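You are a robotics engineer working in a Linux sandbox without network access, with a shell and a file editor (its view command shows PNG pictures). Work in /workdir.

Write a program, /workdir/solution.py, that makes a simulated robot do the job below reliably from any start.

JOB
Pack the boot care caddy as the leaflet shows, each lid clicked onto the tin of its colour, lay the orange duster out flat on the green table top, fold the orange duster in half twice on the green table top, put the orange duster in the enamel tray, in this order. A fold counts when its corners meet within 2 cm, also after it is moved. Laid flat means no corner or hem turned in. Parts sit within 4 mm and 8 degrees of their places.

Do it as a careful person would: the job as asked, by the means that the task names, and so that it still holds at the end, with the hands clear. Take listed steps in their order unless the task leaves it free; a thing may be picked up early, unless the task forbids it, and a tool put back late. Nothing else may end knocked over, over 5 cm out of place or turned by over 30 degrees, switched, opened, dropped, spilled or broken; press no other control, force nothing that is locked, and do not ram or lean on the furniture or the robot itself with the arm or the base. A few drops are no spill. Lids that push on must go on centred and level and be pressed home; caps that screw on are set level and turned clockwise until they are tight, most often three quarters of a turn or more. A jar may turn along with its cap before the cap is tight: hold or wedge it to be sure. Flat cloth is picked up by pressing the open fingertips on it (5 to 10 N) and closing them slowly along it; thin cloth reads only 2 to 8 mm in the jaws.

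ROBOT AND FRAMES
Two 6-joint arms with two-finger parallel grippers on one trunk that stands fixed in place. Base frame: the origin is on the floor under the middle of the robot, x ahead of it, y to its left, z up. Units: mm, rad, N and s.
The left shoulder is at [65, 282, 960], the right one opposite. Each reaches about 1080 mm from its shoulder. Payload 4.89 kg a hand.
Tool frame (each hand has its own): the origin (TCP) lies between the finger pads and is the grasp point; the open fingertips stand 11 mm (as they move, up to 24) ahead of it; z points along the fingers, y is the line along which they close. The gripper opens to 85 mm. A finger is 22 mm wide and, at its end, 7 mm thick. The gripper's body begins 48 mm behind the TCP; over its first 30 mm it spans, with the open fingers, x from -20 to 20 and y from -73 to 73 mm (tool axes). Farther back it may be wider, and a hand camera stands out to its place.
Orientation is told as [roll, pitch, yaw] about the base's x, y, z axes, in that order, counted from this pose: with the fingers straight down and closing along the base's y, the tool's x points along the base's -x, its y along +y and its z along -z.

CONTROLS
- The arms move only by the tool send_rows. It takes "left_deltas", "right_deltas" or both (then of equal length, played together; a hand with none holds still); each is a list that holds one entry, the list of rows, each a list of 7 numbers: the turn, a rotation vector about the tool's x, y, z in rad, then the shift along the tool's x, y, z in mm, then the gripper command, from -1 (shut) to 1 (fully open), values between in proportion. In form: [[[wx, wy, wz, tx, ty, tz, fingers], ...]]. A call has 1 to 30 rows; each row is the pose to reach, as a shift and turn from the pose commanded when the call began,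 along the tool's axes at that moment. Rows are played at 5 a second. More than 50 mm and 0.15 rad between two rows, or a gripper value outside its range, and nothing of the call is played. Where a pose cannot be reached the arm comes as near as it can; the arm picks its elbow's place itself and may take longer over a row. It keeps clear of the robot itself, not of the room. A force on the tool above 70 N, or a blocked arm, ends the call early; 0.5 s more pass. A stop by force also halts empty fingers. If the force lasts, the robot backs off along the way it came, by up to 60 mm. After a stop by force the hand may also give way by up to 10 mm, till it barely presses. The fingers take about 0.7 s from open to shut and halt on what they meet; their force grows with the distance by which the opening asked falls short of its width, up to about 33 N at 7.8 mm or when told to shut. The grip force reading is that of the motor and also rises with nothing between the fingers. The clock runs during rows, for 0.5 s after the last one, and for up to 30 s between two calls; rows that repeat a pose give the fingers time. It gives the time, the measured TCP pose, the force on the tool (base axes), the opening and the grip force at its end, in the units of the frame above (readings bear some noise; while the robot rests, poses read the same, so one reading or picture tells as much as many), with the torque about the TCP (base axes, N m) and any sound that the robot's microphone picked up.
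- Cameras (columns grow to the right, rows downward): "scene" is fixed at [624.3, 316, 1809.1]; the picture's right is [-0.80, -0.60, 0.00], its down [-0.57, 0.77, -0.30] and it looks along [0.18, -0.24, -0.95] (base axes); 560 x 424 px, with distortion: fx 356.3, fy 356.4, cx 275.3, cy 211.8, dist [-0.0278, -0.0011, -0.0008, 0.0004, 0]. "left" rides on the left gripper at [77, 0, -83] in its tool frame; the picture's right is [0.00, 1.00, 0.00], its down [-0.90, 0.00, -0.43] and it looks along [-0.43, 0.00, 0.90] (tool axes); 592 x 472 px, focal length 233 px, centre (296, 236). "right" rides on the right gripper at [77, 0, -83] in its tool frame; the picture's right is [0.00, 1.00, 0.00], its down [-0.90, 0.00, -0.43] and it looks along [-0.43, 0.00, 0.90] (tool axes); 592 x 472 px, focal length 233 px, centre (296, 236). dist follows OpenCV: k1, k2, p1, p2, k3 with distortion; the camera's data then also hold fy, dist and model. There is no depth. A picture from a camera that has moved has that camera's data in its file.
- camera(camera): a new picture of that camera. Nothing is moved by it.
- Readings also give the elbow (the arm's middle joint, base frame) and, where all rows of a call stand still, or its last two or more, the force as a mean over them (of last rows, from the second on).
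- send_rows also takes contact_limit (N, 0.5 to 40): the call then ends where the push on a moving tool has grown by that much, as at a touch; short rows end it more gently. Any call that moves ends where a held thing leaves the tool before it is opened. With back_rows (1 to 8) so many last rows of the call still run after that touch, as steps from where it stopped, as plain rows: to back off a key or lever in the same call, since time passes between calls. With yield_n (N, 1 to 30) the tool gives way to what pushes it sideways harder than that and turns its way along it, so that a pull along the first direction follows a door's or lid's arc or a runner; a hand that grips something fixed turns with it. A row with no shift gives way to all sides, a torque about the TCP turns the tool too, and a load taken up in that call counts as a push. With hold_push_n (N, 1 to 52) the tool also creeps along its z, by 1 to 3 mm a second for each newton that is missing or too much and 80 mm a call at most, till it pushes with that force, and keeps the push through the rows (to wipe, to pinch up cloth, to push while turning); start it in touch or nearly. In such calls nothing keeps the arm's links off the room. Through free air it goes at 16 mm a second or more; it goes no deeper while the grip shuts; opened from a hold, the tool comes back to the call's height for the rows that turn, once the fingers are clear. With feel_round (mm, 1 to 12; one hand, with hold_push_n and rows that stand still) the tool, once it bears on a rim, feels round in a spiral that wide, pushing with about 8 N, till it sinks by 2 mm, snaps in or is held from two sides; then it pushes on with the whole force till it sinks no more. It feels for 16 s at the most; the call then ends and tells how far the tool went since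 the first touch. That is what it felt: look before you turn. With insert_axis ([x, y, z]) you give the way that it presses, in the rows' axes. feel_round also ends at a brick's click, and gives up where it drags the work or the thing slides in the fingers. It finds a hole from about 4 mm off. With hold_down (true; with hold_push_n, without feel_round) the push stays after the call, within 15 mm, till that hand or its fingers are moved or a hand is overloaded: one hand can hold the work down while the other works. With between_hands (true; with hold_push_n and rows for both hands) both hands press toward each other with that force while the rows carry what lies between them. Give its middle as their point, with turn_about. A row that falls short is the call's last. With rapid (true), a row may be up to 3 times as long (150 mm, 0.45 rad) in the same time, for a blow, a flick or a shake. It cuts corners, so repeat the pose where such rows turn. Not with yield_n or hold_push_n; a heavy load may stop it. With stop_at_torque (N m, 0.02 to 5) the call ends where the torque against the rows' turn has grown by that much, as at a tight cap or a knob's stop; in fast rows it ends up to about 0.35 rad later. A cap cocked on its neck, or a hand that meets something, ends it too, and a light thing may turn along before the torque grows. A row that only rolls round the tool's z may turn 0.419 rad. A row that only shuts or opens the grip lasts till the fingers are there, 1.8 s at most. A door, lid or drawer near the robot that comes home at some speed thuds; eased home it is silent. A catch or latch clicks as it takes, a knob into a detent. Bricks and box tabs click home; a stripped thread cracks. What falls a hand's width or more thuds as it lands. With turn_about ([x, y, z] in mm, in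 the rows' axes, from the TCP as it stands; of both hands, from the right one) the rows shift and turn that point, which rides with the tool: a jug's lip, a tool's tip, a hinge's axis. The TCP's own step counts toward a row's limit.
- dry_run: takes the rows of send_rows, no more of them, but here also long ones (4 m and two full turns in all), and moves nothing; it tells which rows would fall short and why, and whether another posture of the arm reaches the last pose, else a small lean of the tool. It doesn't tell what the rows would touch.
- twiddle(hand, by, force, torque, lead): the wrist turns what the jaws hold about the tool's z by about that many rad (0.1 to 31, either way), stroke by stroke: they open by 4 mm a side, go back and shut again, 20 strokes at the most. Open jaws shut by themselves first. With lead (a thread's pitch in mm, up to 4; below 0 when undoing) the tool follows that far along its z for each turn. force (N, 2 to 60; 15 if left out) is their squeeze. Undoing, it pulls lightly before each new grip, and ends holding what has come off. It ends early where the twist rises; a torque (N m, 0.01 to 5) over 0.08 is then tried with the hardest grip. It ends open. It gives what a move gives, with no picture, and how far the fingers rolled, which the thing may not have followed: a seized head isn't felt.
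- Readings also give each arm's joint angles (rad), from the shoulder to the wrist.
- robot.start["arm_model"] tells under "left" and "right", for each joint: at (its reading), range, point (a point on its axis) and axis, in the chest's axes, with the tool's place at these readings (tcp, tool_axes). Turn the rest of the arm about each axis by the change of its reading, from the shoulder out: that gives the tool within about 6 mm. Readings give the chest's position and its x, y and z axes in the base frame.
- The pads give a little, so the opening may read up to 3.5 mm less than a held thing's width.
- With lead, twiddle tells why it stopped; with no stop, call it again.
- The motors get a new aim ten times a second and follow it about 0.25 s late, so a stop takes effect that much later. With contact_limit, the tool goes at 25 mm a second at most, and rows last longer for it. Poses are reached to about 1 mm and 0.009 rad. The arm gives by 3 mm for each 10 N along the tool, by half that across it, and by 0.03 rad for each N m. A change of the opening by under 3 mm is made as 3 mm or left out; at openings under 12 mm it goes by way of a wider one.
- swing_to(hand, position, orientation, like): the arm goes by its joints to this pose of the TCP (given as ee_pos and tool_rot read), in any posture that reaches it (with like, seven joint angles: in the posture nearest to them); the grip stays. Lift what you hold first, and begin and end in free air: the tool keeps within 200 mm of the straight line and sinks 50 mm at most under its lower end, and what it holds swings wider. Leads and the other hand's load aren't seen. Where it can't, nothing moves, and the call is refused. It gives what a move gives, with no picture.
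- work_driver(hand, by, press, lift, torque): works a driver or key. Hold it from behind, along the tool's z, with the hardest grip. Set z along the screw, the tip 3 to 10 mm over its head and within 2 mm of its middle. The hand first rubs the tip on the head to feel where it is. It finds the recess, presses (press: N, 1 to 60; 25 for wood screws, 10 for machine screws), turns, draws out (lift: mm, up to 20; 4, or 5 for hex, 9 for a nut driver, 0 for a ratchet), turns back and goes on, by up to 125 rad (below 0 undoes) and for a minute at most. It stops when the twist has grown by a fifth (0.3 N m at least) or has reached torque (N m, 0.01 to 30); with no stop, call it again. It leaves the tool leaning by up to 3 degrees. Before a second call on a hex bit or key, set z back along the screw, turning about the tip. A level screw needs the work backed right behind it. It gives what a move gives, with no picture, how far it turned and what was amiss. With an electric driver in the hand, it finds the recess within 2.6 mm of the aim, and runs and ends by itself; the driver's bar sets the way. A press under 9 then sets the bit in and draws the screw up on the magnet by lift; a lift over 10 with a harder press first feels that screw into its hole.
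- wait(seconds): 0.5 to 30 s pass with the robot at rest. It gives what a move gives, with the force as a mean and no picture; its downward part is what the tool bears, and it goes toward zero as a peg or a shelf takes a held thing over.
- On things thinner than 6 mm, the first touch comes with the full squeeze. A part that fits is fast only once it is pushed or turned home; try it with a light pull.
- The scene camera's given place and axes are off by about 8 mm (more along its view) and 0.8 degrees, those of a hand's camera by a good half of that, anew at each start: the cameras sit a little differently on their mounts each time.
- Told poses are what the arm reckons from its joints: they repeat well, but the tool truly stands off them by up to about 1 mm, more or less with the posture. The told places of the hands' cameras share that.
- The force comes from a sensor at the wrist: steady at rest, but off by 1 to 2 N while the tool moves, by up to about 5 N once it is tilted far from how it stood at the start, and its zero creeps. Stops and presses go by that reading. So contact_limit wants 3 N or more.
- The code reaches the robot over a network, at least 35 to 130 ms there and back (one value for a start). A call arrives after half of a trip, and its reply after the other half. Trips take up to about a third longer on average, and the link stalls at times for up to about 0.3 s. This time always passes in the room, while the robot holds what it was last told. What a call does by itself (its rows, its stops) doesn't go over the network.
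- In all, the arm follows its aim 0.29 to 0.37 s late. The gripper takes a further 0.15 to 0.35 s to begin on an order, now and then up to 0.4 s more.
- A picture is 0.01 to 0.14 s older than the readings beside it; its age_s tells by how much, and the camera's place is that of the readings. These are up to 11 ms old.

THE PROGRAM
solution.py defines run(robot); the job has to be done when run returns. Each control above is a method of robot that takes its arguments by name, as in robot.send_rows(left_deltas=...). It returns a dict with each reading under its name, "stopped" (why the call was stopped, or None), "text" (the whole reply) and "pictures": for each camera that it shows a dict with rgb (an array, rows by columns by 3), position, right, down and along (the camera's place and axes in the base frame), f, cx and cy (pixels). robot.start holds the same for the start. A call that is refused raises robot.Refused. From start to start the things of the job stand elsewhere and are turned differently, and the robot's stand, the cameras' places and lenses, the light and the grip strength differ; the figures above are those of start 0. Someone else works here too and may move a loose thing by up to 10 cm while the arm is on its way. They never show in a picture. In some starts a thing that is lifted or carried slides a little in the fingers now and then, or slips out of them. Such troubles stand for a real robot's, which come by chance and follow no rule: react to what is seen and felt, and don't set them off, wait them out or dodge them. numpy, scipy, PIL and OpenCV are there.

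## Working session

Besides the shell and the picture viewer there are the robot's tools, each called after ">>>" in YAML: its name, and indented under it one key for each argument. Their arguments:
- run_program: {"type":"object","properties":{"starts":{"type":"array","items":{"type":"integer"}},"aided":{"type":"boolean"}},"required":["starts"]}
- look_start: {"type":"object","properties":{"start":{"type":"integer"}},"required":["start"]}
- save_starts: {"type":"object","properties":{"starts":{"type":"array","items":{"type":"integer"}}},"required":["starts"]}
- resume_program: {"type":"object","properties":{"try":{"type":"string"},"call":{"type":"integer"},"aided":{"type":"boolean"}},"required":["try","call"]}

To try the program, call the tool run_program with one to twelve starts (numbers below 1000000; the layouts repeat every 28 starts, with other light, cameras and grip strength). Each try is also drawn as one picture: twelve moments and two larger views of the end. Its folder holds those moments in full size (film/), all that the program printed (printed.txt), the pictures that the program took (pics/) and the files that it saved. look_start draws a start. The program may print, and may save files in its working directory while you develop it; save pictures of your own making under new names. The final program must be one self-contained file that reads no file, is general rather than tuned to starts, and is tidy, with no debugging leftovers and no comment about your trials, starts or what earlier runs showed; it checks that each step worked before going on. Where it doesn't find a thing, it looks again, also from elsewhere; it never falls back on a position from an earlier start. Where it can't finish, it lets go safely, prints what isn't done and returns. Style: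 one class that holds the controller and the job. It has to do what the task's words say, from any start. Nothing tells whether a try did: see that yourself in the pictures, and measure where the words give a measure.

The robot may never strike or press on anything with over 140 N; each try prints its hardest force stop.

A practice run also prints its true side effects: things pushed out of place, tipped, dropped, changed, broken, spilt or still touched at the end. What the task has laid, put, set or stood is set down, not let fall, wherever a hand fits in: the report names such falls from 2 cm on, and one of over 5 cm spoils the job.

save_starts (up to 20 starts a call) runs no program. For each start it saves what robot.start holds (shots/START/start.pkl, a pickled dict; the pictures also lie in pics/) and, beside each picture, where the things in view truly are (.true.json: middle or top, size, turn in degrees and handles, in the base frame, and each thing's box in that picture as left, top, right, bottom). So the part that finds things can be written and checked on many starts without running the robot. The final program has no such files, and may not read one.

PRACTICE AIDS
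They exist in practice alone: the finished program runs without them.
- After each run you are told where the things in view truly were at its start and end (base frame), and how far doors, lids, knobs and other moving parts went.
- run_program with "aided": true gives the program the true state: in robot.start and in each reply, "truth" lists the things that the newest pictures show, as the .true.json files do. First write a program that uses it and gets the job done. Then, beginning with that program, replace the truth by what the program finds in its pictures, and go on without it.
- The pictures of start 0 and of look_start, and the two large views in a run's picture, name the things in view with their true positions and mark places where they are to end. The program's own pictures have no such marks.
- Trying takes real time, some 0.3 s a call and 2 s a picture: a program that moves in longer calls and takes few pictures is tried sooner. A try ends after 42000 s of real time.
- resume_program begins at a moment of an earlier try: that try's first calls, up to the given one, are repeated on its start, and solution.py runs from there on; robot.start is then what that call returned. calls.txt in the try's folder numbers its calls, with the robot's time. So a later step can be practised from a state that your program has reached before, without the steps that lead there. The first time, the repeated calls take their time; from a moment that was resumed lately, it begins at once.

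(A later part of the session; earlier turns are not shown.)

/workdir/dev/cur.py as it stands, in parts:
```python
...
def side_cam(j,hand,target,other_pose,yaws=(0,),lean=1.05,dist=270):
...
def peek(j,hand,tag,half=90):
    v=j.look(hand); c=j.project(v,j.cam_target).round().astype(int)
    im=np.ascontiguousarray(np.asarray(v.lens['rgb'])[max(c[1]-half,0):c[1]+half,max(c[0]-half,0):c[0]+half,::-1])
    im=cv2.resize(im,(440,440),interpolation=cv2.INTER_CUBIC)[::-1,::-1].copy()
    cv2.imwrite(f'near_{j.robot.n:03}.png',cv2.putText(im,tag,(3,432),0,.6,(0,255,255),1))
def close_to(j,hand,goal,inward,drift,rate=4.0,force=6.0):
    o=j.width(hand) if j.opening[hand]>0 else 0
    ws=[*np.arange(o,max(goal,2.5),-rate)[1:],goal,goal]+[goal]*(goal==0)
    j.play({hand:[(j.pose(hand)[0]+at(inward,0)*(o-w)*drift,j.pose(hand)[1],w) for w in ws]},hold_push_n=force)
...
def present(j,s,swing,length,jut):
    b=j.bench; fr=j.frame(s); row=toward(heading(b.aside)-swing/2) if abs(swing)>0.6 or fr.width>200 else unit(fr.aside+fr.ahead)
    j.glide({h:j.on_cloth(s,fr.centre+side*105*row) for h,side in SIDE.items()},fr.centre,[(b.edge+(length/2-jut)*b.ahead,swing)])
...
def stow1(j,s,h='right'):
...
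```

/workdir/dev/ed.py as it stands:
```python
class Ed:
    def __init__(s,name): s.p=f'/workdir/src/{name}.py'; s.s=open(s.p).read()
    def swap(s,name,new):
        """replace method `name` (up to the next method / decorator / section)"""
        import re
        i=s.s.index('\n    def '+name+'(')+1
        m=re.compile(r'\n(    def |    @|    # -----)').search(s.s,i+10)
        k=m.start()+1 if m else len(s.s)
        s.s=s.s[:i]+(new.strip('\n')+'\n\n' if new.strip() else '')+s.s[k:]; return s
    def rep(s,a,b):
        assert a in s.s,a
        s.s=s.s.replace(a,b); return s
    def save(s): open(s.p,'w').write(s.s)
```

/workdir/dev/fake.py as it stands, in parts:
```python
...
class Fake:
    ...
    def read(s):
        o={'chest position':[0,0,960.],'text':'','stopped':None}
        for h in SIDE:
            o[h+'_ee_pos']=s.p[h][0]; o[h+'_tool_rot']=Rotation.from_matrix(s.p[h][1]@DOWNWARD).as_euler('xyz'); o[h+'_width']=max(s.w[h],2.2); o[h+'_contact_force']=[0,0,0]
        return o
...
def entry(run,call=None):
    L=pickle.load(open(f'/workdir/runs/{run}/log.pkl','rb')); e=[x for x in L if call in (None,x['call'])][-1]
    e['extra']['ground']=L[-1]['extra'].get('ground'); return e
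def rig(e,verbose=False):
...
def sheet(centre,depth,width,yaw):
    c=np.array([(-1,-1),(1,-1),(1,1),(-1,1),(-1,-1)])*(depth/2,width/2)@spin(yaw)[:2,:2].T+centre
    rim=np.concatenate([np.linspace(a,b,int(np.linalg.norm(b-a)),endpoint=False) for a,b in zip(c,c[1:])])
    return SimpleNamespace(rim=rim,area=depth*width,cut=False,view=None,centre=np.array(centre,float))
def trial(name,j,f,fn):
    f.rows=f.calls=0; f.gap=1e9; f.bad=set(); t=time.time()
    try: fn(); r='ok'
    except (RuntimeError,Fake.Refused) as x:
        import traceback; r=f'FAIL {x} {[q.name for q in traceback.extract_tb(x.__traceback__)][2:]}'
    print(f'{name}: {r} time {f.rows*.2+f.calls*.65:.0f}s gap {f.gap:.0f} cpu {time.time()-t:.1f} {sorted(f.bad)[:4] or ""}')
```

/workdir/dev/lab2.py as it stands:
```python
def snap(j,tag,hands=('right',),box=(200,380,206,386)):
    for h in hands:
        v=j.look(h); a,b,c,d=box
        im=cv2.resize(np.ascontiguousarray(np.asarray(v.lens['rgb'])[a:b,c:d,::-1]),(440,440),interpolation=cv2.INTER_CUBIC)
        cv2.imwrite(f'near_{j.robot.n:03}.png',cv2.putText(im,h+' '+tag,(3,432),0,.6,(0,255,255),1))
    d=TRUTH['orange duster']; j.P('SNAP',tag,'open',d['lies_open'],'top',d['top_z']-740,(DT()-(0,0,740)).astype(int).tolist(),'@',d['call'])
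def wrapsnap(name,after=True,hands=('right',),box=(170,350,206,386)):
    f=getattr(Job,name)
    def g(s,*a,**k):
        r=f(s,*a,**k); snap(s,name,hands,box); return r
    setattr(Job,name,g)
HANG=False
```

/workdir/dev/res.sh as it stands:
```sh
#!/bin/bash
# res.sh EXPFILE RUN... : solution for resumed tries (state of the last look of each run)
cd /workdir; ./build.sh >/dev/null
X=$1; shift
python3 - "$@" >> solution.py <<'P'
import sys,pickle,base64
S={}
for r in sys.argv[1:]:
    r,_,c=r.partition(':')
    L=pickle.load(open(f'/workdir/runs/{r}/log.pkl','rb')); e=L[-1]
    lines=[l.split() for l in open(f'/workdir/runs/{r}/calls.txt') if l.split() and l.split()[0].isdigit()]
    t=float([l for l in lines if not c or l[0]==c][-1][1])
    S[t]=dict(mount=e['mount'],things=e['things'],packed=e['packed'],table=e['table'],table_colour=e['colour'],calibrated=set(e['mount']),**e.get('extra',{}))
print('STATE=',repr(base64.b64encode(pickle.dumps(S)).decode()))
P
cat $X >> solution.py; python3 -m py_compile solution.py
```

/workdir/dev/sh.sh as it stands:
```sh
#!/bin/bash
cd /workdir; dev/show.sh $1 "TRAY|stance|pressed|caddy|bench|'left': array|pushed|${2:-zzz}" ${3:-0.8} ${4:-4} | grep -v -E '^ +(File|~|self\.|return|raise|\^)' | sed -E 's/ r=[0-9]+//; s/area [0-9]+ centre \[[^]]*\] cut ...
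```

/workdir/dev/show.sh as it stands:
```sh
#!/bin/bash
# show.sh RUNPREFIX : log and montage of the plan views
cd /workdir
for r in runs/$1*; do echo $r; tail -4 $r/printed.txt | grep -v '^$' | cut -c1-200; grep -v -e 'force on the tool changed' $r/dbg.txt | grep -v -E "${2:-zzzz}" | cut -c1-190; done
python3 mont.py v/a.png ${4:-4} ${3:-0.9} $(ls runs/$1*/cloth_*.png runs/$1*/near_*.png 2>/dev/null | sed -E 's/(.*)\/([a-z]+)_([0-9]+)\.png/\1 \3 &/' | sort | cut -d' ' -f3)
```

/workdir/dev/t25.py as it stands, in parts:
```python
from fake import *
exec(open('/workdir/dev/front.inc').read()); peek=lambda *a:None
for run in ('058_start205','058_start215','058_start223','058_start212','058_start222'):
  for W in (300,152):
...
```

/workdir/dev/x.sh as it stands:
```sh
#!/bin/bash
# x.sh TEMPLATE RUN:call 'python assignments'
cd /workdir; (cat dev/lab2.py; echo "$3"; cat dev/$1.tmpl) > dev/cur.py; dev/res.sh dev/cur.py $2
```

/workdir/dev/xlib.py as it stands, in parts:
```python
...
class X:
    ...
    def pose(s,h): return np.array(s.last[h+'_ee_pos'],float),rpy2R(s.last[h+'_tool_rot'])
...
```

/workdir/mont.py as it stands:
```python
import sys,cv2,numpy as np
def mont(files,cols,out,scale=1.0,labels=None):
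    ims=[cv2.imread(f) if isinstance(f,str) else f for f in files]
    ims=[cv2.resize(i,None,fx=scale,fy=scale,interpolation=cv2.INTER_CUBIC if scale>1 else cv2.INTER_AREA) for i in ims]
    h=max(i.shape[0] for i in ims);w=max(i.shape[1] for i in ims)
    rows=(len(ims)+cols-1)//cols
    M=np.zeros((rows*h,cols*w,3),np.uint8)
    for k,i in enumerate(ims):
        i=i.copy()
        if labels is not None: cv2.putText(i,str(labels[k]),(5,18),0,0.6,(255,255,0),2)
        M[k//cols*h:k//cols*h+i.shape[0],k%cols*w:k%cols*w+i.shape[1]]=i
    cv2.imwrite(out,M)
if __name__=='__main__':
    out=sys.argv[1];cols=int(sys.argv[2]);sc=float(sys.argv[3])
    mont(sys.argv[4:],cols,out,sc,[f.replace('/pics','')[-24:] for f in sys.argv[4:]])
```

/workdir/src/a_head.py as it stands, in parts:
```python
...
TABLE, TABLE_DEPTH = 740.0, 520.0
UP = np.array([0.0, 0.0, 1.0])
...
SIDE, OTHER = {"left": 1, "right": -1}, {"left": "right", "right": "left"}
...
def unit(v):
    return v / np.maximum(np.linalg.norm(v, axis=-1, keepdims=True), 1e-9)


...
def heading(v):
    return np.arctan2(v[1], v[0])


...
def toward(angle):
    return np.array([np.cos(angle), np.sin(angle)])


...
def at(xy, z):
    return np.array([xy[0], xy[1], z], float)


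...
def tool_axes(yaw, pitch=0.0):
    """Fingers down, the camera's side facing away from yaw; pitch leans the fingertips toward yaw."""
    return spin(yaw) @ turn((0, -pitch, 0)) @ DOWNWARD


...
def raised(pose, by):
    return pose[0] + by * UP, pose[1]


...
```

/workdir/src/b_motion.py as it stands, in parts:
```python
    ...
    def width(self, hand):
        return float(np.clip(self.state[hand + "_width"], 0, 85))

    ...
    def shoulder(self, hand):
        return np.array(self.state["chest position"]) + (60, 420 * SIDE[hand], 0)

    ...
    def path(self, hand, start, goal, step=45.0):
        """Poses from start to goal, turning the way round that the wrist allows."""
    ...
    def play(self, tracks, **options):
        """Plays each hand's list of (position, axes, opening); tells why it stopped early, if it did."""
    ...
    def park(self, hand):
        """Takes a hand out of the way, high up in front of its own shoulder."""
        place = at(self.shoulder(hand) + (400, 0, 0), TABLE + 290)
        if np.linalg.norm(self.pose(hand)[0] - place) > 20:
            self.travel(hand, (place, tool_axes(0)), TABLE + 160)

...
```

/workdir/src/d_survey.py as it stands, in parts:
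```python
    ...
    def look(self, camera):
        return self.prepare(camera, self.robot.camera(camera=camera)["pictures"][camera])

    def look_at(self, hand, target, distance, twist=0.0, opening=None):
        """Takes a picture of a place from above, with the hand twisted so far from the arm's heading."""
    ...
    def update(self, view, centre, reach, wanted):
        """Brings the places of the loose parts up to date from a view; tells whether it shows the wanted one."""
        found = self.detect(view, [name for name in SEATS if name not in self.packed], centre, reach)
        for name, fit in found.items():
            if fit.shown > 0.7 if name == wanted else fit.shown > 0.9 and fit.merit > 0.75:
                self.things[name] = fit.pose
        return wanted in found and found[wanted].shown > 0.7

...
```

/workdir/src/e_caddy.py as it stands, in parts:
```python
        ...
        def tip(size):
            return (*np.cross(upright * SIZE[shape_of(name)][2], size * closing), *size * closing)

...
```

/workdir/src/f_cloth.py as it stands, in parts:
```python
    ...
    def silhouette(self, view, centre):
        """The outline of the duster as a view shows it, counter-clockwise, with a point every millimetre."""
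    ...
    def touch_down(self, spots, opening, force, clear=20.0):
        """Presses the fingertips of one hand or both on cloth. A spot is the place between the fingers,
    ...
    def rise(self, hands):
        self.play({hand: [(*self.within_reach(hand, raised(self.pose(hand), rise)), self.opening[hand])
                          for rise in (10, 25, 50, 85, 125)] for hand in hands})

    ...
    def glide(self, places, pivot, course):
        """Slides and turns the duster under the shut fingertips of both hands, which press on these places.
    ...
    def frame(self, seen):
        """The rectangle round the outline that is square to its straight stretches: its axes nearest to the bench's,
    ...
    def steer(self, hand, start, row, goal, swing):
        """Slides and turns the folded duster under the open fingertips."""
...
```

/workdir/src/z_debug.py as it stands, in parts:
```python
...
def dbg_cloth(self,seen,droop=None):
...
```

View /workdir/v/a.png

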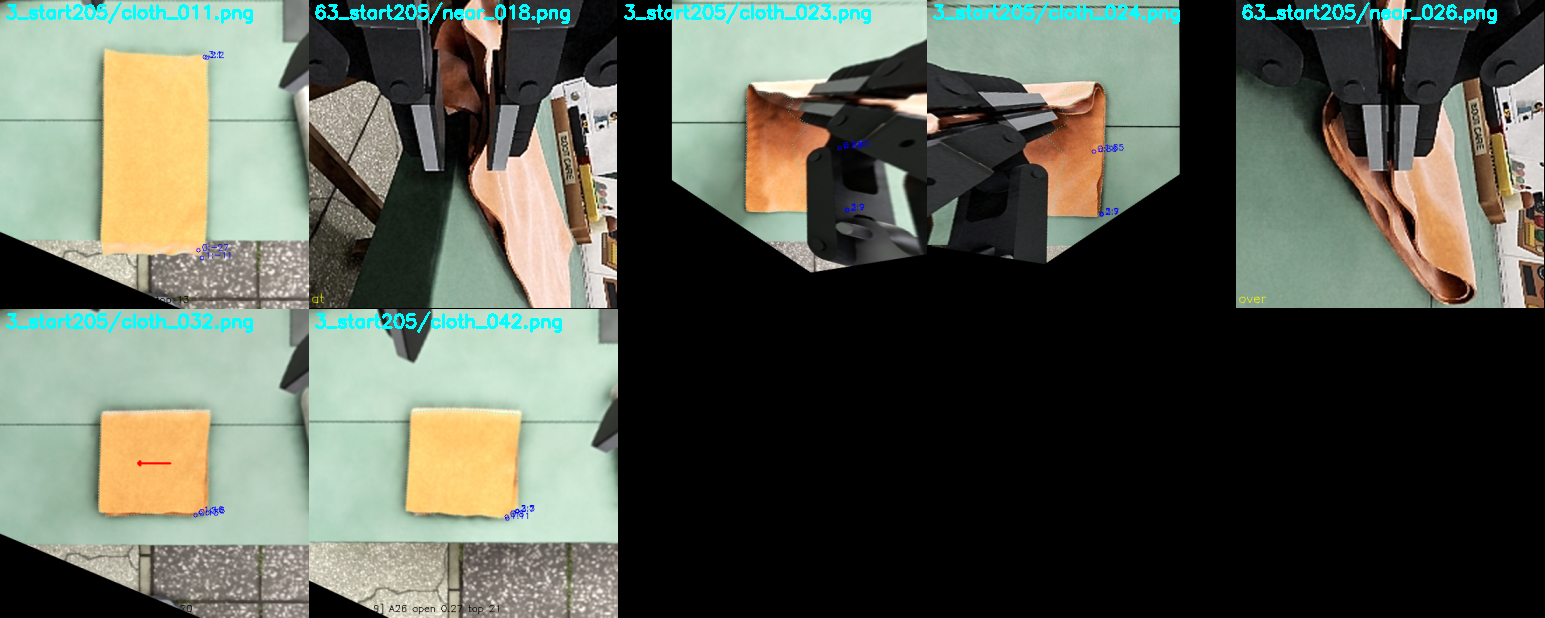

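```bash
cd /workdir; python3 - <<'E'
import sys; sys.path.insert(0,'dev')
from ed import Ed
Ed('f_cloth').rep('row = unit(places["left"] - places["right"])','row = toward(heading(places["left"] - places["right"]) + np.pi / 2)').rep('for hand, place in places.items()}, 0.0, 5.0)','for hand, place in places.items()}, 0.0, force)').rep('for hand in places}, hold_push_n=5.0)','for hand in places}, hold_push_n=force)').rep('def glide(self, places, pivot, course):','def glide(self, places, pivot, course, force=5.0):').save()
s=open('dev/front.inc').read()
s=s.replace("j.park(OTHER[h]); j.steer(h,fr.centre,fr.aside,fr.centre+b.ahead*(fr.depth/2-37-(fr.centre-b.edge)@b.ahead),0)",
"j.glide({k:fr.centre+(56-fr.depth/2)*fr.ahead+q*52*fr.aside for k,q in SIDE.items()},fr.centre,[(b.edge+(fr.depth/2-37)*b.ahead,-fr.yaw)],10.0)")
s=s.replace("mid=(goal['left']+goal['right'])/2;","mid=(goal['left']+goal['right'])/2; mid-=b.aside*0.6*((mid-(pl['left']+pl['right'])/2)@b.aside);").replace('FAR=240','FAR=222')
open('dev/front.inc','w').write(s)
E
cat dev/side.inc dev/front.inc dev/x27.body > dev/x27.tmpl; dev/x.sh x27 "058_start205:342" ''
cat > dev/t26.py <<'E'
from fake import *
exec(open('/workdir/dev/front.inc').read()); peek=lambda *a:None
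for run in ('058_start205','058_start215','058_start223'):
    j,f,_=rig(entry(run)); b=j.bench; a=heading(b.ahead)
    f.p={h:(at(j.shoulder(h)+(400,0,0),TABLE+290),tool_axes(0)) for h in SIDE}; j.state.update(f.read())
    def report(j,n): j.park('right'); j.look_at('left',at(b.edge+50*b.ahead,TABLE),340); return sheet(b.edge+40*b.ahead,150,150,a)
    trial(run+' turn',j,f,lambda:present(j,sheet(b.edge+140*b.ahead,150,300,a),np.pi/2,300,36))
    report(j,0)
    trial(run+' stow',j,f,lambda:stow1(j,sheet(b.edge+100*b.ahead,150,150,a)))
E
cd dev; python3 t26.py | cut -c1-250
```

```text
058_start205 turn: ok time 17s gap 49 cpu 0.2 
058_start205 stow: ok time 52s gap 37 cpu 0.8 [('right', 20, np.float64(440.0), np.float64(-3.0)), ('right', 20, np.float64(450.0), np.float64(-3.0)), ('right', 20, np.float64(460.0), np.float64(-3.0)), ('right', 20, np.float64(470.0), np.float64(-3.
058_start215 turn: ok time 17s gap 39 cpu 0.2 
058_start215 stow: ok time 52s gap 37 cpu 0.8 
058_start223 turn: ok time 17s gap 28 cpu 0.2 
058_start223 stow: ok time 53s gap 37 cpu 0.8 [('right', 20, np.float64(400.0), np.float64(-3.0)), ('right', 20, np.float64(410.0), np.float64(-3.0)), ('right', 20, np.float64(420.0), np.float64(-3.0)), ('right', 21, np.float64(400.0), np.float64(-3.
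```

>>> resume_program:
  try: "058_start205"
  call: 342
  aided: true

```text
start 205: the program ran to its end; ended at 847 s after 61 calls; force stops 0; side effects: none; picture: runs/064_start205/film.png
truly, at the start (base frame, mm): boot care caddy middle [966.0, 296.0, 753.0], turned -71.0 degrees; black polish tin middle [720.0, 298.0, 757.0], turned -60.0 degrees; red polish tin middle [745.0, 210.0, 757.0], turned -71.0 degrees; green polish tin middle [687.0, 50.0, 757.0], turned 33.0 degrees; black shoe brush middle [826.0, 170.0, 757.0], turned -74.0 degrees; yellow shoe brush middle [798.0, 374.0, 757.0], turned -176.0 degrees; leather oil bottle middle [880.0, -17.0, 777.0], turned -180.0 degrees; black tin lid middle [659.0, 206.0, 746.0], turned -90.0 degrees; red tin lid middle [652.0, 397.0, 746.0], turned -96.0 degrees; green tin lid middle [628.0, 301.0, 746.0], turned 80.0 degrees; orange duster middle [943.0, -376.0, 764.0], its own corners [[1001.0, -310.0, 744.0], [1025.0, -358.0, 745.0], [859.0, -373.0, 759.0], [884.0, -282.0, 746.0]], 28% lying open; green table top top [850.0, -260.0, 740.0], turned -90.0 degrees; tray top [737.0, -313.0, 744.0], turned -79.0 degrees; enamel tray middle [737.0, -313.0, 752.0], turned -79.0 degrees; roller wing nut middle [790.0, -725.0, 883.0], turned -90.0 degrees; end collar middle [790.0, -725.0, 866.0], turned -90.0 degrees
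truly, at the end (base frame, mm): boot care caddy middle [966.0, 296.0, 753.0], turned -71.0 degrees; red polish tin middle [978.0, 325.0, 769.0], turned -59.0 degrees; green polish tin middle [1001.0, 262.0, 769.0], turned 46.0 degrees; black shoe brush middle [914.0, 341.0, 769.0], turned -71.0 degrees; yellow shoe brush middle [953.0, 225.0, 769.0], turned 109.0 degrees; leather oil bottle middle [1021.0, 206.0, 789.0], turned 171.0 degrees; black tin lid middle [956.0, 390.0, 783.0], turned -89.0 degrees; red tin lid middle [978.0, 325.0, 783.0], turned -131.0 degrees; green tin lid middle [1001.0, 262.0, 783.0], turned 69.0 degrees; orange duster middle [731.0, -324.0, 751.0], its own corners [[694.0, -389.0, 757.0], [682.0, -392.0, 773.0], [675.0, -403.0, 755.0], [676.0, -404.0, 761.0]], 25% lying open; green table top top [850.0, -260.0, 740.0], turned -90.0 degrees; tray top [737.0, -313.0, 744.0], turned -79.0 degrees; enamel tray middle [737.0, -313.0, 752.0], turned -79.0 degrees; rusty toothed disc middle [880.0, -590.0, 746.0], turned -90.0 degrees; roller wing nut middle [790.0, -725.0, 883.0], turned -90.0 degrees; end collar middle [790.0, -725.0, 866.0], turned -90.0 degrees
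```

```bash
cd /workdir; dev/sh.sh 064 'reach|glided' 0.7 5
```

```text
runs/064_start205
 11 t=739 CLOTH open 0.51 top 753.0 [[578,-64,713],[566,-69,729],[852,-77,742],[852,-74,741]]
 11 t=739 frame -1.2 296 152 fill 0.945 miss 13 blunt [0.7 5.2 1.7 1.3] [107. 89. 85. 91.]
 11 t=739 ROUND done 0 open 0.51 top 13.0 pairs [ 3. 21. 276. 276. 286. 286.]
 19 t=754 clasped left tip [584.6 61.4 743.4] F [ 1.5 -1.6 3.2] w 2.3 | right tip [585.6 -60.4 744.5] F [-0.5 1.5 9.2] w 2.6 |
 20 t=758 up left tip [ 551.1 61. 1036.3] F [-0.3 0.4 -0.2] w 2.3 | right tip [ 551.6 -59.8 1035.1] F [-0.4 0.9 0.9] w 2.6 |
 23 t=766 CLOTH open 0.29 top 826.0 [[722,-60,810],[710,-65,826],[638,-73,747],[641,-75,748]]
 23 t=766 goal left [630.7 71.8] 2.092674140319382 [68. -4.6]
 24 t=766 CLOTH open 0.29 top 826.0 [[722,-60,810],[710,-65,826],[638,-73,747],[641,-75,748]]
 24 t=766 goal right [638.3 -69.6] 1.0753007082239041 [83.3 6.1]
 25 t=770 over left tip [651.9 61. 754.5] F [ 0.1 -1.2 -1.9] w 2.3 | right tip [669.2 -59.3 755.9] F [-3.1 2. 10.7] w 2.6 |
 26 t=770 CLOTH None open 0.26 top 769.0 [[664,-59,758],[644,-65,767],[639,-74,746],[641,-76,749]]
 32 t=782 CLOTH open 0.26 top 765.0 [[659,-60,747],[640,-63,755],[639,-75,745],[641,-76,747]]
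 32 t=782 frame 3.3 148 159 fill 0.95 miss 8 blunt [2.9 3.9 3.9 4. ] [89. 84. 94. 89.]
 32 t=782 ROUND done 3 open 0.26 top 25.0 pairs [ 3. 15. 16. 21. 24. 25.]
 42 t=805 CLOTH open 0.25 top 763.0 [[582,-61,740],[560,-63,741],[576,-74,716],[569,-75,723]]
 42 t=805 frame -0.7 138 158 fill 0.947 miss 10 blunt [4.4 3.5 2.7 1.7] [94. 87. 96. 89.]
 42 t=805 ROUND done 3 open 0.25 top 23.0 pairs [10. 22. 23. 26. 28. 32.]
 51 t=824 clasped right tip [577.8 -54.3 743.7] F [0.3 2.8 8.6] w 5.3 |
 53 t=831 hang right tip [ 792.6 -230.4 963.6] F [-1. 0.9 0.2] w 4.3 |
 55 t=836 laid right tip [ 695.1 -376.8 760.8] F [-0.4 1.8 2.3] w 4.3 |
 56 t=836 CLOTH None open 0.24 top 782.0 [[697,-383,767],[681,-385,781],[699,-391,771],[685,-390,782]]
 61 t=847 CLOTH open 0.25 top 773.0 [[694,-389,757],[682,-392,773],[675,-403,755],[676,-404,761]]
 61 t=847 frame 10.8 148 161 fill 0.933 miss 14 blunt [3.3 3. 2. 0.6] [ 88. 85. 89. 103.]
 61 t=847 ROUND done 4 open 0.25 top 33.0 pairs [ 6. 18. 20. 22. 24. 24.]
```

View /workdir/v/a.png

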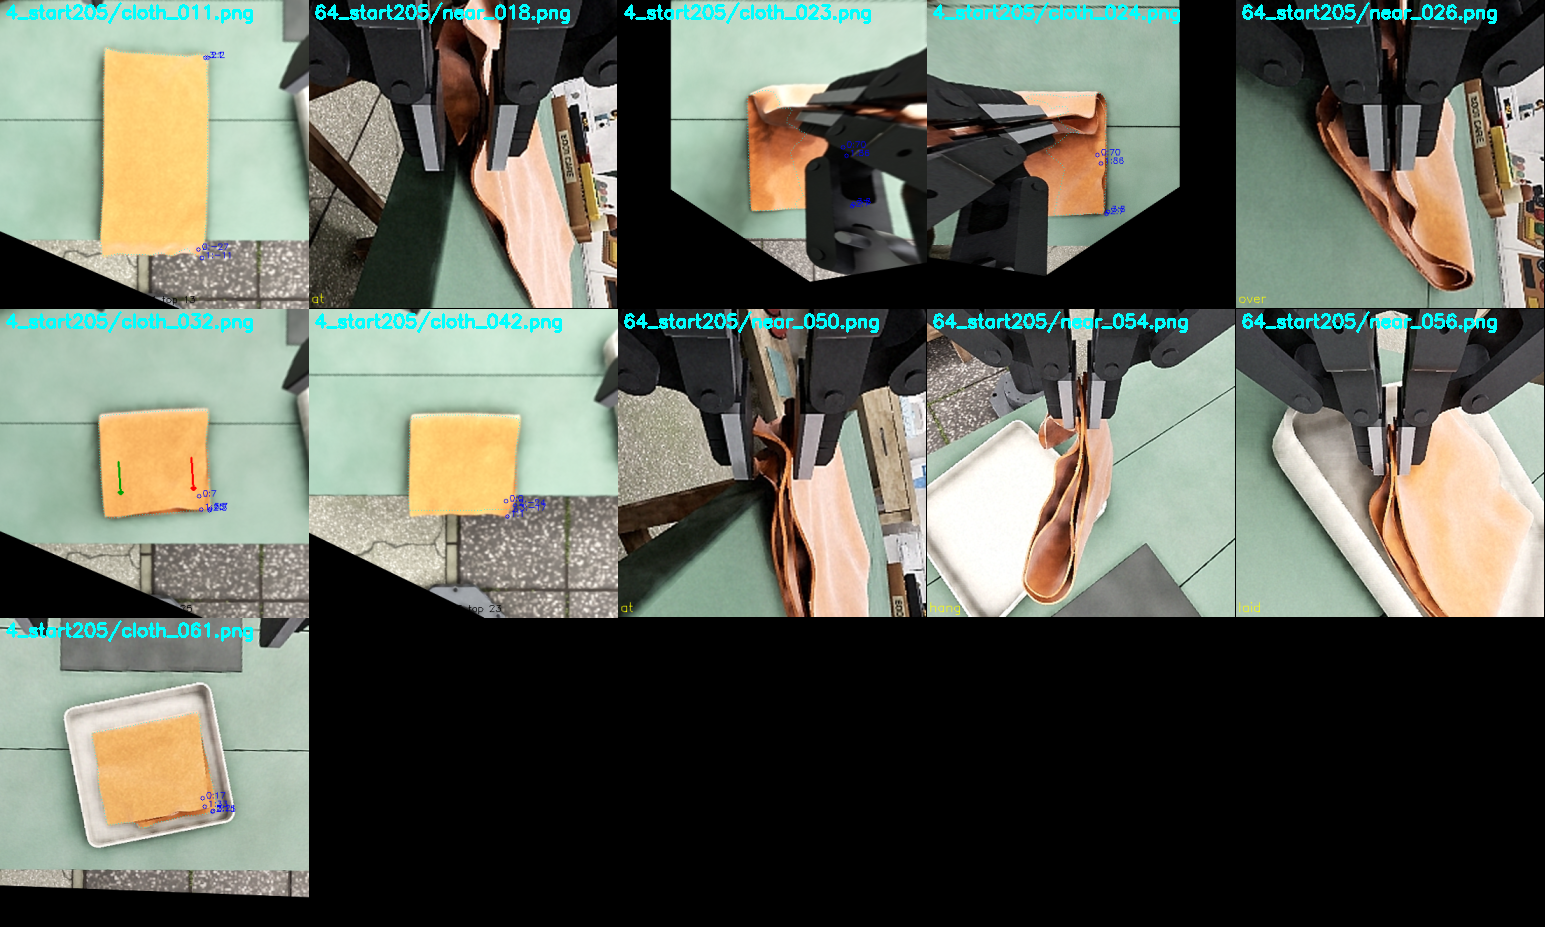

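```bash
cd /workdir; R=runs/058_start; f(){ ls $R$1/cloth_*.png | sed -n "$2p"; }; python3 mont.py v/a.png 7 0.56 $(f 196 1,7) $(f 201 1,9) $(f 203 1,12)
```

```text
(no output)
```

View /workdir/v/a.png

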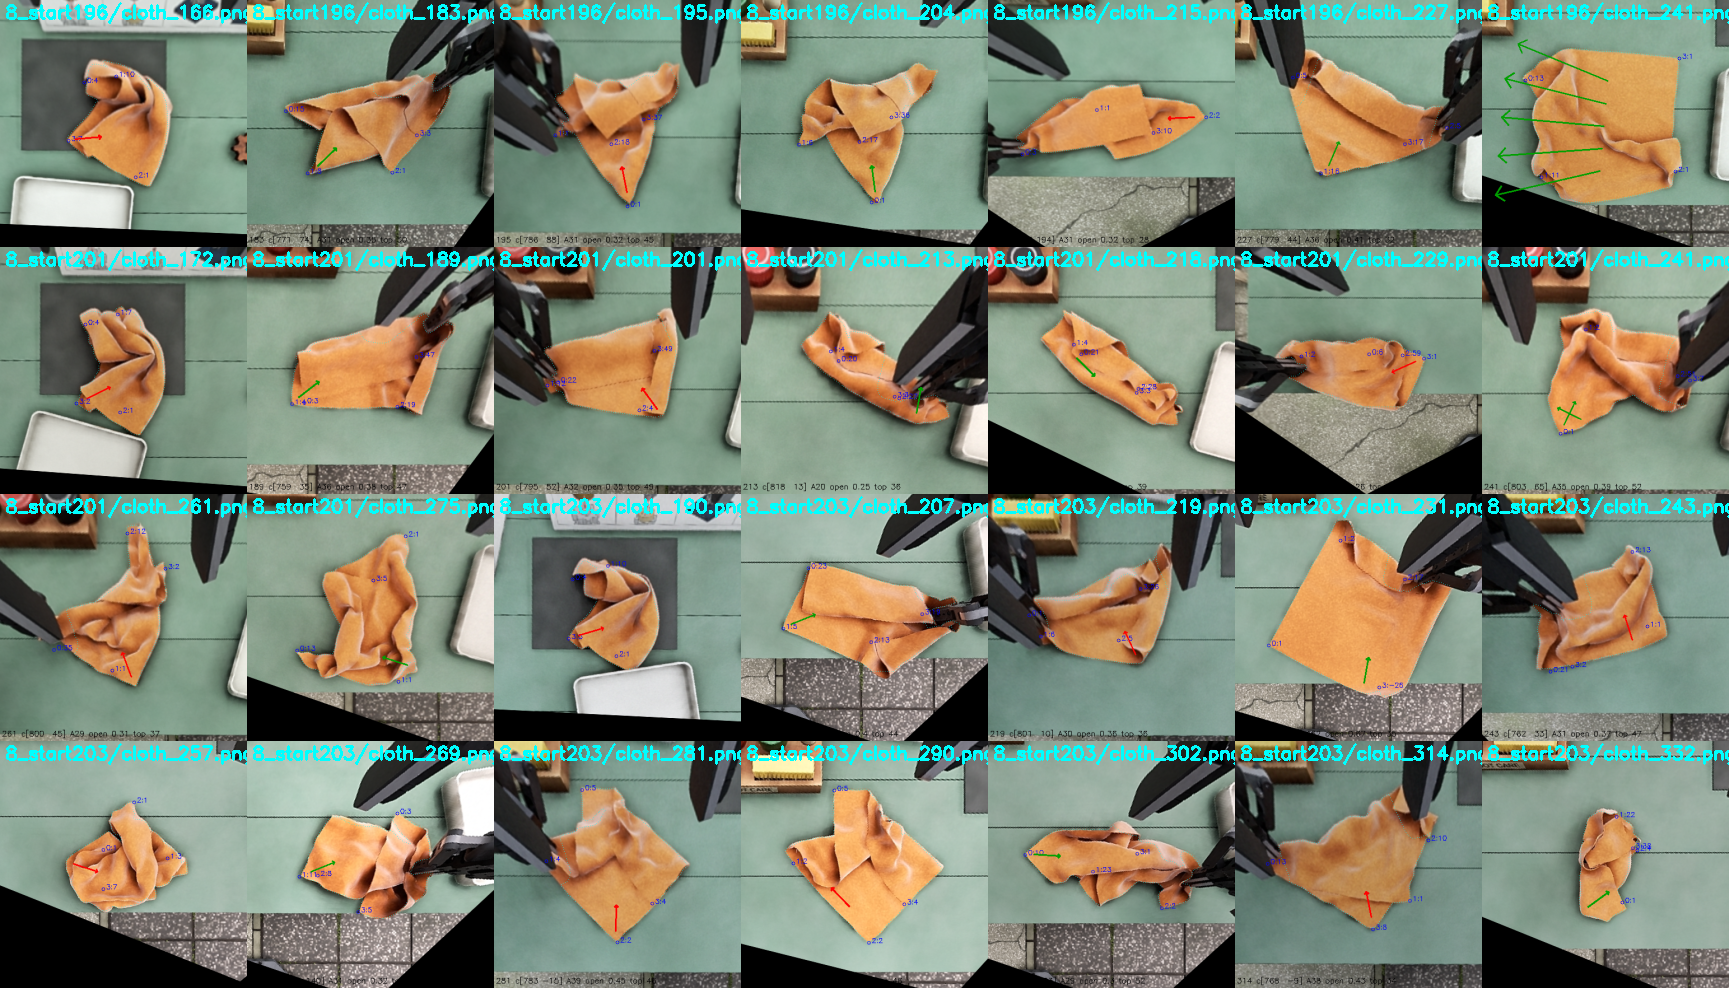

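```bash
cd /workdir; (cat dev/side.inc; cat <<'E'
def experiment(j):
    j.pinched={}
    s=j.silhouette(j.look('left'),at(j.bench.centre,TABLE)); j.dbg_cloth(s); fr=j.frame(s)
    h='right'
    side_cam(j,'left',at(s.centre-60*fr.ahead,TABLE+15),(at(s.centre+(0,60),TABLE+20),tool_axes(0)),yaws=(-0.3,-0.45,-0.6,-0.75,-0.9),dist=330)
    for (a,b),ang,op,force,peel in TRIALS:
        p=s.centre+(a,b); u=toward(np.radians(ang))
        w=j.touch_down({h:(p,u,0)},op,force)[h]
        close_to(j,h,0,u,0.5,force=force); ws=[j.width(h)]; z=[j.tip(h)[2]]
        for r in peel:
            if ws[-1]<2.75: break
            P=j.pose(h)
            j.play({h:[(*P,9.)]*3+[(*raised(P,r),9.)]*2+[(*raised(P,r),0.)]*3}); ws.append(j.width(h)); z.append(j.tip(h)[2])
        P=j.pose(h); j.play({h:[(*raised(P,r),0.) for r in(10,22,35,35)]}); ws.append(j.width(h))
        j.cam_target=j.tip(h)-15*UP; peek(j,'left',f'{op} {force} {ws}',75); j.P('TRIAL',(a,b),ang,op,force,ws,np.array(z)-740)
        up=z[-1]-z[0]
        j.play({h:[(*raised(P,r),0.) for r in(20,8,2-up)]})
        j.play({h:[(j.pose(h)[0]-at(u,0)*q*0.5,P[1],q) for q in np.arange(12.,op+7,6)]},hold_push_n=5.); j.rise([h])
    j.duster=j.bench.centre; report(j,2)
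E
) > dev/x28.tmpl; dev/x.sh x28 "058_start205:342" 'TRIALS=[((-45,-118),45,48,6,(7,5)),((-40,60),90,48,6,(7,5)),((-40,0),90,48,3,(7,5)),((-40,-60),90,38,6,(7,5)),((30,-110),135,48,6,(7,5)),((20,20),0,38,3,(7,5))]'
```

```text
(no output)
```

>>> resume_program:
  try: "058_start205"
  call: 342
  aided: true

```text
start 205: the program ran to its end; ended at 848 s after 68 calls; force stops 0; side effects: none; picture: runs/065_start205/film.png
truly, at the start (base frame, mm): boot care caddy middle [966.0, 296.0, 753.0], turned -71.0 degrees; black polish tin middle [720.0, 298.0, 757.0], turned -60.0 degrees; red polish tin middle [745.0, 210.0, 757.0], turned -71.0 degrees; green polish tin middle [687.0, 50.0, 757.0], turned 33.0 degrees; black shoe brush middle [826.0, 170.0, 757.0], turned -74.0 degrees; yellow shoe brush middle [798.0, 374.0, 757.0], turned -176.0 degrees; leather oil bottle middle [880.0, -17.0, 777.0], turned -180.0 degrees; black tin lid middle [659.0, 206.0, 746.0], turned -90.0 degrees; red tin lid middle [652.0, 397.0, 746.0], turned -96.0 degrees; green tin lid middle [628.0, 301.0, 746.0], turned 80.0 degrees; orange duster middle [943.0, -376.0, 764.0], its own corners [[1001.0, -310.0, 744.0], [1025.0, -358.0, 745.0], [859.0, -373.0, 759.0], [884.0, -282.0, 746.0]], 28% lying open; green table top top [850.0, -260.0, 740.0], turned -90.0 degrees; tray top [737.0, -313.0, 744.0], turned -79.0 degrees; enamel tray middle [737.0, -313.0, 752.0], turned -79.0 degrees; roller wing nut middle [790.0, -725.0, 883.0], turned -90.0 degrees; end collar middle [790.0, -725.0, 866.0], turned -90.0 degrees
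truly, at the end (base frame, mm): boot care caddy middle [966.0, 296.0, 753.0], turned -71.0 degrees; black polish tin middle [956.0, 390.0, 769.0], turned -59.0 degrees; red polish tin middle [978.0, 325.0, 769.0], turned -59.0 degrees; green polish tin middle [1001.0, 262.0, 769.0], turned 46.0 degrees; black shoe brush middle [914.0, 341.0, 769.0], turned -71.0 degrees; yellow shoe brush middle [953.0, 225.0, 769.0], turned 109.0 degrees; leather oil bottle middle [1021.0, 206.0, 789.0], turned 171.0 degrees; black tin lid middle [956.0, 390.0, 783.0], turned -89.0 degrees; red tin lid middle [978.0, 325.0, 783.0], turned -131.0 degrees; green tin lid middle [1001.0, 262.0, 783.0], turned 69.0 degrees; orange duster middle [737.0, 25.0, 745.0], its own corners [[671.0, 158.0, 741.0], [673.0, 141.0, 746.0], [648.0, -68.0, 748.0], [652.0, -103.0, 742.0]], 47% lying open; green table top top [850.0, -260.0, 740.0], turned -90.0 degrees; tray top [737.0, -313.0, 744.0], turned -79.0 degrees; enamel tray middle [737.0, -313.0, 752.0], turned -79.0 degrees
```

```bash
cd /workdir; dev/sh.sh 065 'reach|glided' 0.8 4
```

```text
runs/065_start205
 1 t=714 CLOTH open 0.49 top 755.0 [[674,149,741],[668,144,746],[667,-147,742],[670,-147,741]]
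 1 t=714 sidecam -0.3 158.35668004274984 [476.4 63. 851.3]
 9 t=730 TRIAL (-45,-118) 45 48 6 [2.0,2.0] [1.8]
 21 t=764 TRIAL (-40,60) 90 48 6 [3.6,3.6,3.3,3.3] [ 2.4 6.7 11.6]
 31 t=782 TRIAL (-40,0) 90 48 3 [2.0,2.0] [2.1]
 41 t=798 TRIAL (-40,-60) 90 38 6 [2.3,2.0] [1.7]
 52 t=819 TRIAL (30,-110) 135 48 6 [7.3,2.3,2.3] [1.7 5.9]
 62 t=836 TRIAL (20,20) 0 38 3 [2.0,2.0] [1.2]
 68 t=848 CLOTH open 0.47 top 765.0 [[671,158,741],[673,141,746],[648,-68,748],[652,-103,742]]
 68 t=848 frame -6.7 158 293 fill 0.872 miss 23 blunt [0.5 0.3 1.9 2.4] [108. 102. 87. 93.]
 68 t=848 ROUND done 0 open 0.47 top 25.0 pairs [ 18. 36. 210. 227. 245. 262.]
```

View /workdir/v/a.png

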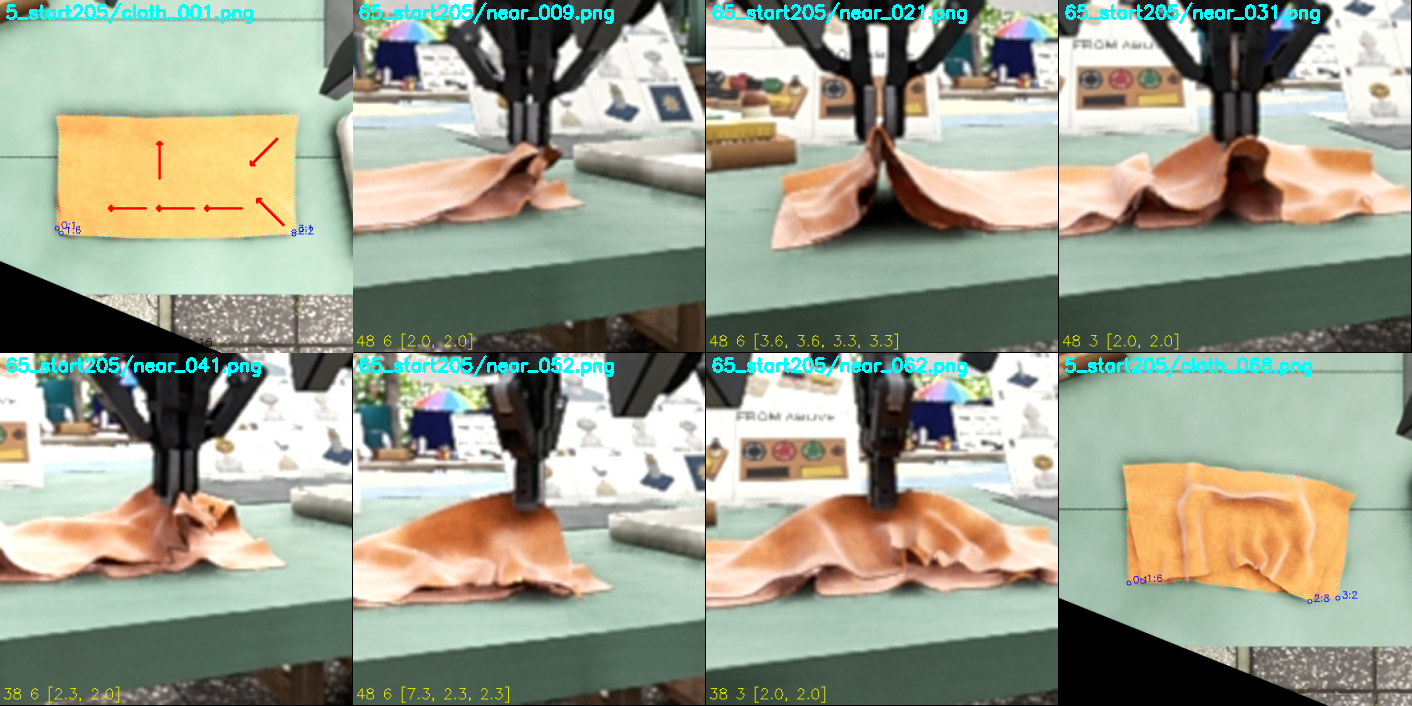

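```bash
cd /workdir; R=runs/058_start; python3 mont.py v/a.png 6 0.6 $(ls ${R}207/cloth_*.png | awk -F_ '{n=$NF+0; if(n>=252&&n<=401)print}') ; grep -E "detour|frame" ${R}207/dbg.txt | sed -E 's/ r=[0-9]+//' | sed -n 8,22p | cut -c1-130; tail -22 ${R}200/dbg.txt | sed -E 's/ r=[0-9]+//' | cut -c1-200; tail -3 ${R}200/printed.txt
```

```text
294 t=590 frame -2.0 290 291 fill 0.841 miss 46 blunt [1.7 4.6 2.4 3.5] [ 99. 101.  96.  95.]
294 t=590 detour [-55.2   8.6]
304 t=612 frame -3.5 293 288 fill 0.844 miss 38 blunt [4.1 1.2 1.8 8.8] [90. 99. 94. 91.]
319 t=640 frame 2.0 304 294 fill 0.948 miss 13 blunt [4.3 1.9 3.3 2.2] [92. 98. 91. 92.]
319 t=640 detour [-1.8  0.7]
331 t=662 frame 1.0 300 296 fill 0.951 miss 15 blunt [5.2 1.5 2.5 2.4] [93. 98. 92. 93.]
331 t=662 detour [-52.1  14.3]
341 t=685 frame -2.0 298 297 fill 0.911 miss 36 blunt [3.2 6.5 1.6 3.8] [ 92.  90. 103.  91.]
341 t=685 detour [-53.8  14.6]
351 t=709 frame -14.0 308 258 fill 0.884 miss 49 blunt [3.4 2.8 2.9 0.4 2.7] [ 90.  94.  95. 120.  94.]
351 t=709 detour [-62.7   6. ]
361 t=733 frame -22.0 296 290 fill 0.861 miss 59 blunt [1.8 4.6 6.2 1.4] [96. 96. 80. 97.]
361 t=733 detour [-61.6  34.2]
375 t=759 frame 20.0 297 296 fill 0.83 miss 72 blunt [3.8 3.8 5.8 3.3 3. ] [91. 92. 69. 97. 94.]
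401 t=821 frame 20.0 292 299 fill 0.925 miss 16 blunt [3.3 3.9 2.6 2.2] [93. 91. 94. 96.]
120 t=205  caddy ('sup 0.83 shown 0.23', 'err [ 0.2 -0.2  0. ] yaw 0.0 tilt 0.0/0 @120')
123 t=208 touch black brush [ 0.  -0.  13.1] F [ 0.   1.9 -0.3] w 28.0
124 t=210 pushed black brush [ 0.1  0.2 12.8] F [-1.2  2.  11.2] w 28.0
   [125 t=226.6] the left tool went since the first touch: [2.2, 5.9, 0.1]
125 t=227 felt black brush [ 2.5  6.  12.9] F [-3.9  2.6  7.9] w 28.0
126 t=228 touch black brush [ 2.5  6.1 12.6] F [-0.8  2.7  0.8] w 28.0
128 t=229  inhand black brush e 0.59 s 0.79 d [-5.1  0.1  1.5] 0.0 | e 0.35 s 0.81 d [-23.5  -0.4   7. ] -35.7 | exp err [ -1.7 -12.    4.4] yaw -0.3 tilt 6.9/11 @128
128 t=229  caddy ('sup 0.85 shown 0.24', 'err [-0.  -0.2  0. ] yaw -0.2 tilt 0.0/0 @128')
131 t=233 touch black brush [ 0.3  0.4 13.7] F [-0.1  1.9  0.6] w 28.0
132 t=234 pushed black brush [ 0.3  1.3 12.8] F [-0.9  3.1  7. ] w 28.0
   [133 t=251.0] the left tool went since the first touch: [0.4, -5.0, -2.1]
133 t=251 felt black brush [ 0.8 -3.6 10.6] F [-0.2  0.5  5.8] w 28.0
134 t=252 touch black brush [ 0.8 -3.6 10.6] F [-0.2  2.1  0.9] w 28.0
136 t=254  inhand black brush e 0.70 s 0.33 d [ 2.7  0.  -0.8] 0.0 | e 0.31 s 0.88 d [ 1.3 -1.1 11.3] 5.4 | exp err [ -1.7 -17.4   2.3] yaw 0.4 tilt 3.2/11 @136
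136 t=254  caddy ('sup 0.80 shown 0.25', 'err [-0.4  0.4  0. ] yaw -0.0 tilt 0.0/0 @136')
139 t=258 touch black brush [-0.5 -0.6  2.7] F [0.3 1.7 0.6] w 28.0
143 t=264  caddy ('sup 0.93 shown 0.38', 'err [-0.6 -0.   0. ] yaw -0.1 tilt 0.0/0 @143')
143 t=264  SITS black brush e 0.73 s 0.45 shown 1.00 col 0.72 d [ 2.1 -2.6  0. ] err [ -0.7 -21.6  -9. ] yaw 0.9 tilt 0.0/12 @143
145 t=266  caddy ('sup 0.91 shown 0.45', 'err [-0.1 -0.1  0. ] yaw -0.1 tilt 0.0/0 @145')
145 t=266  SITS black brush e 0.69 s 0.57 shown 1.00 col 0.77 d [2.5 1.9 0. ] err [ -0.4 -21.8  -9. ] yaw 0.9 tilt 0.0/12 @145
163 t=292 TOOK black brush None False
181 t=318 TOOK black brush None False
Not done: pack the caddy, lay the duster flat, fold it once, fold it again, put it in the tray
```

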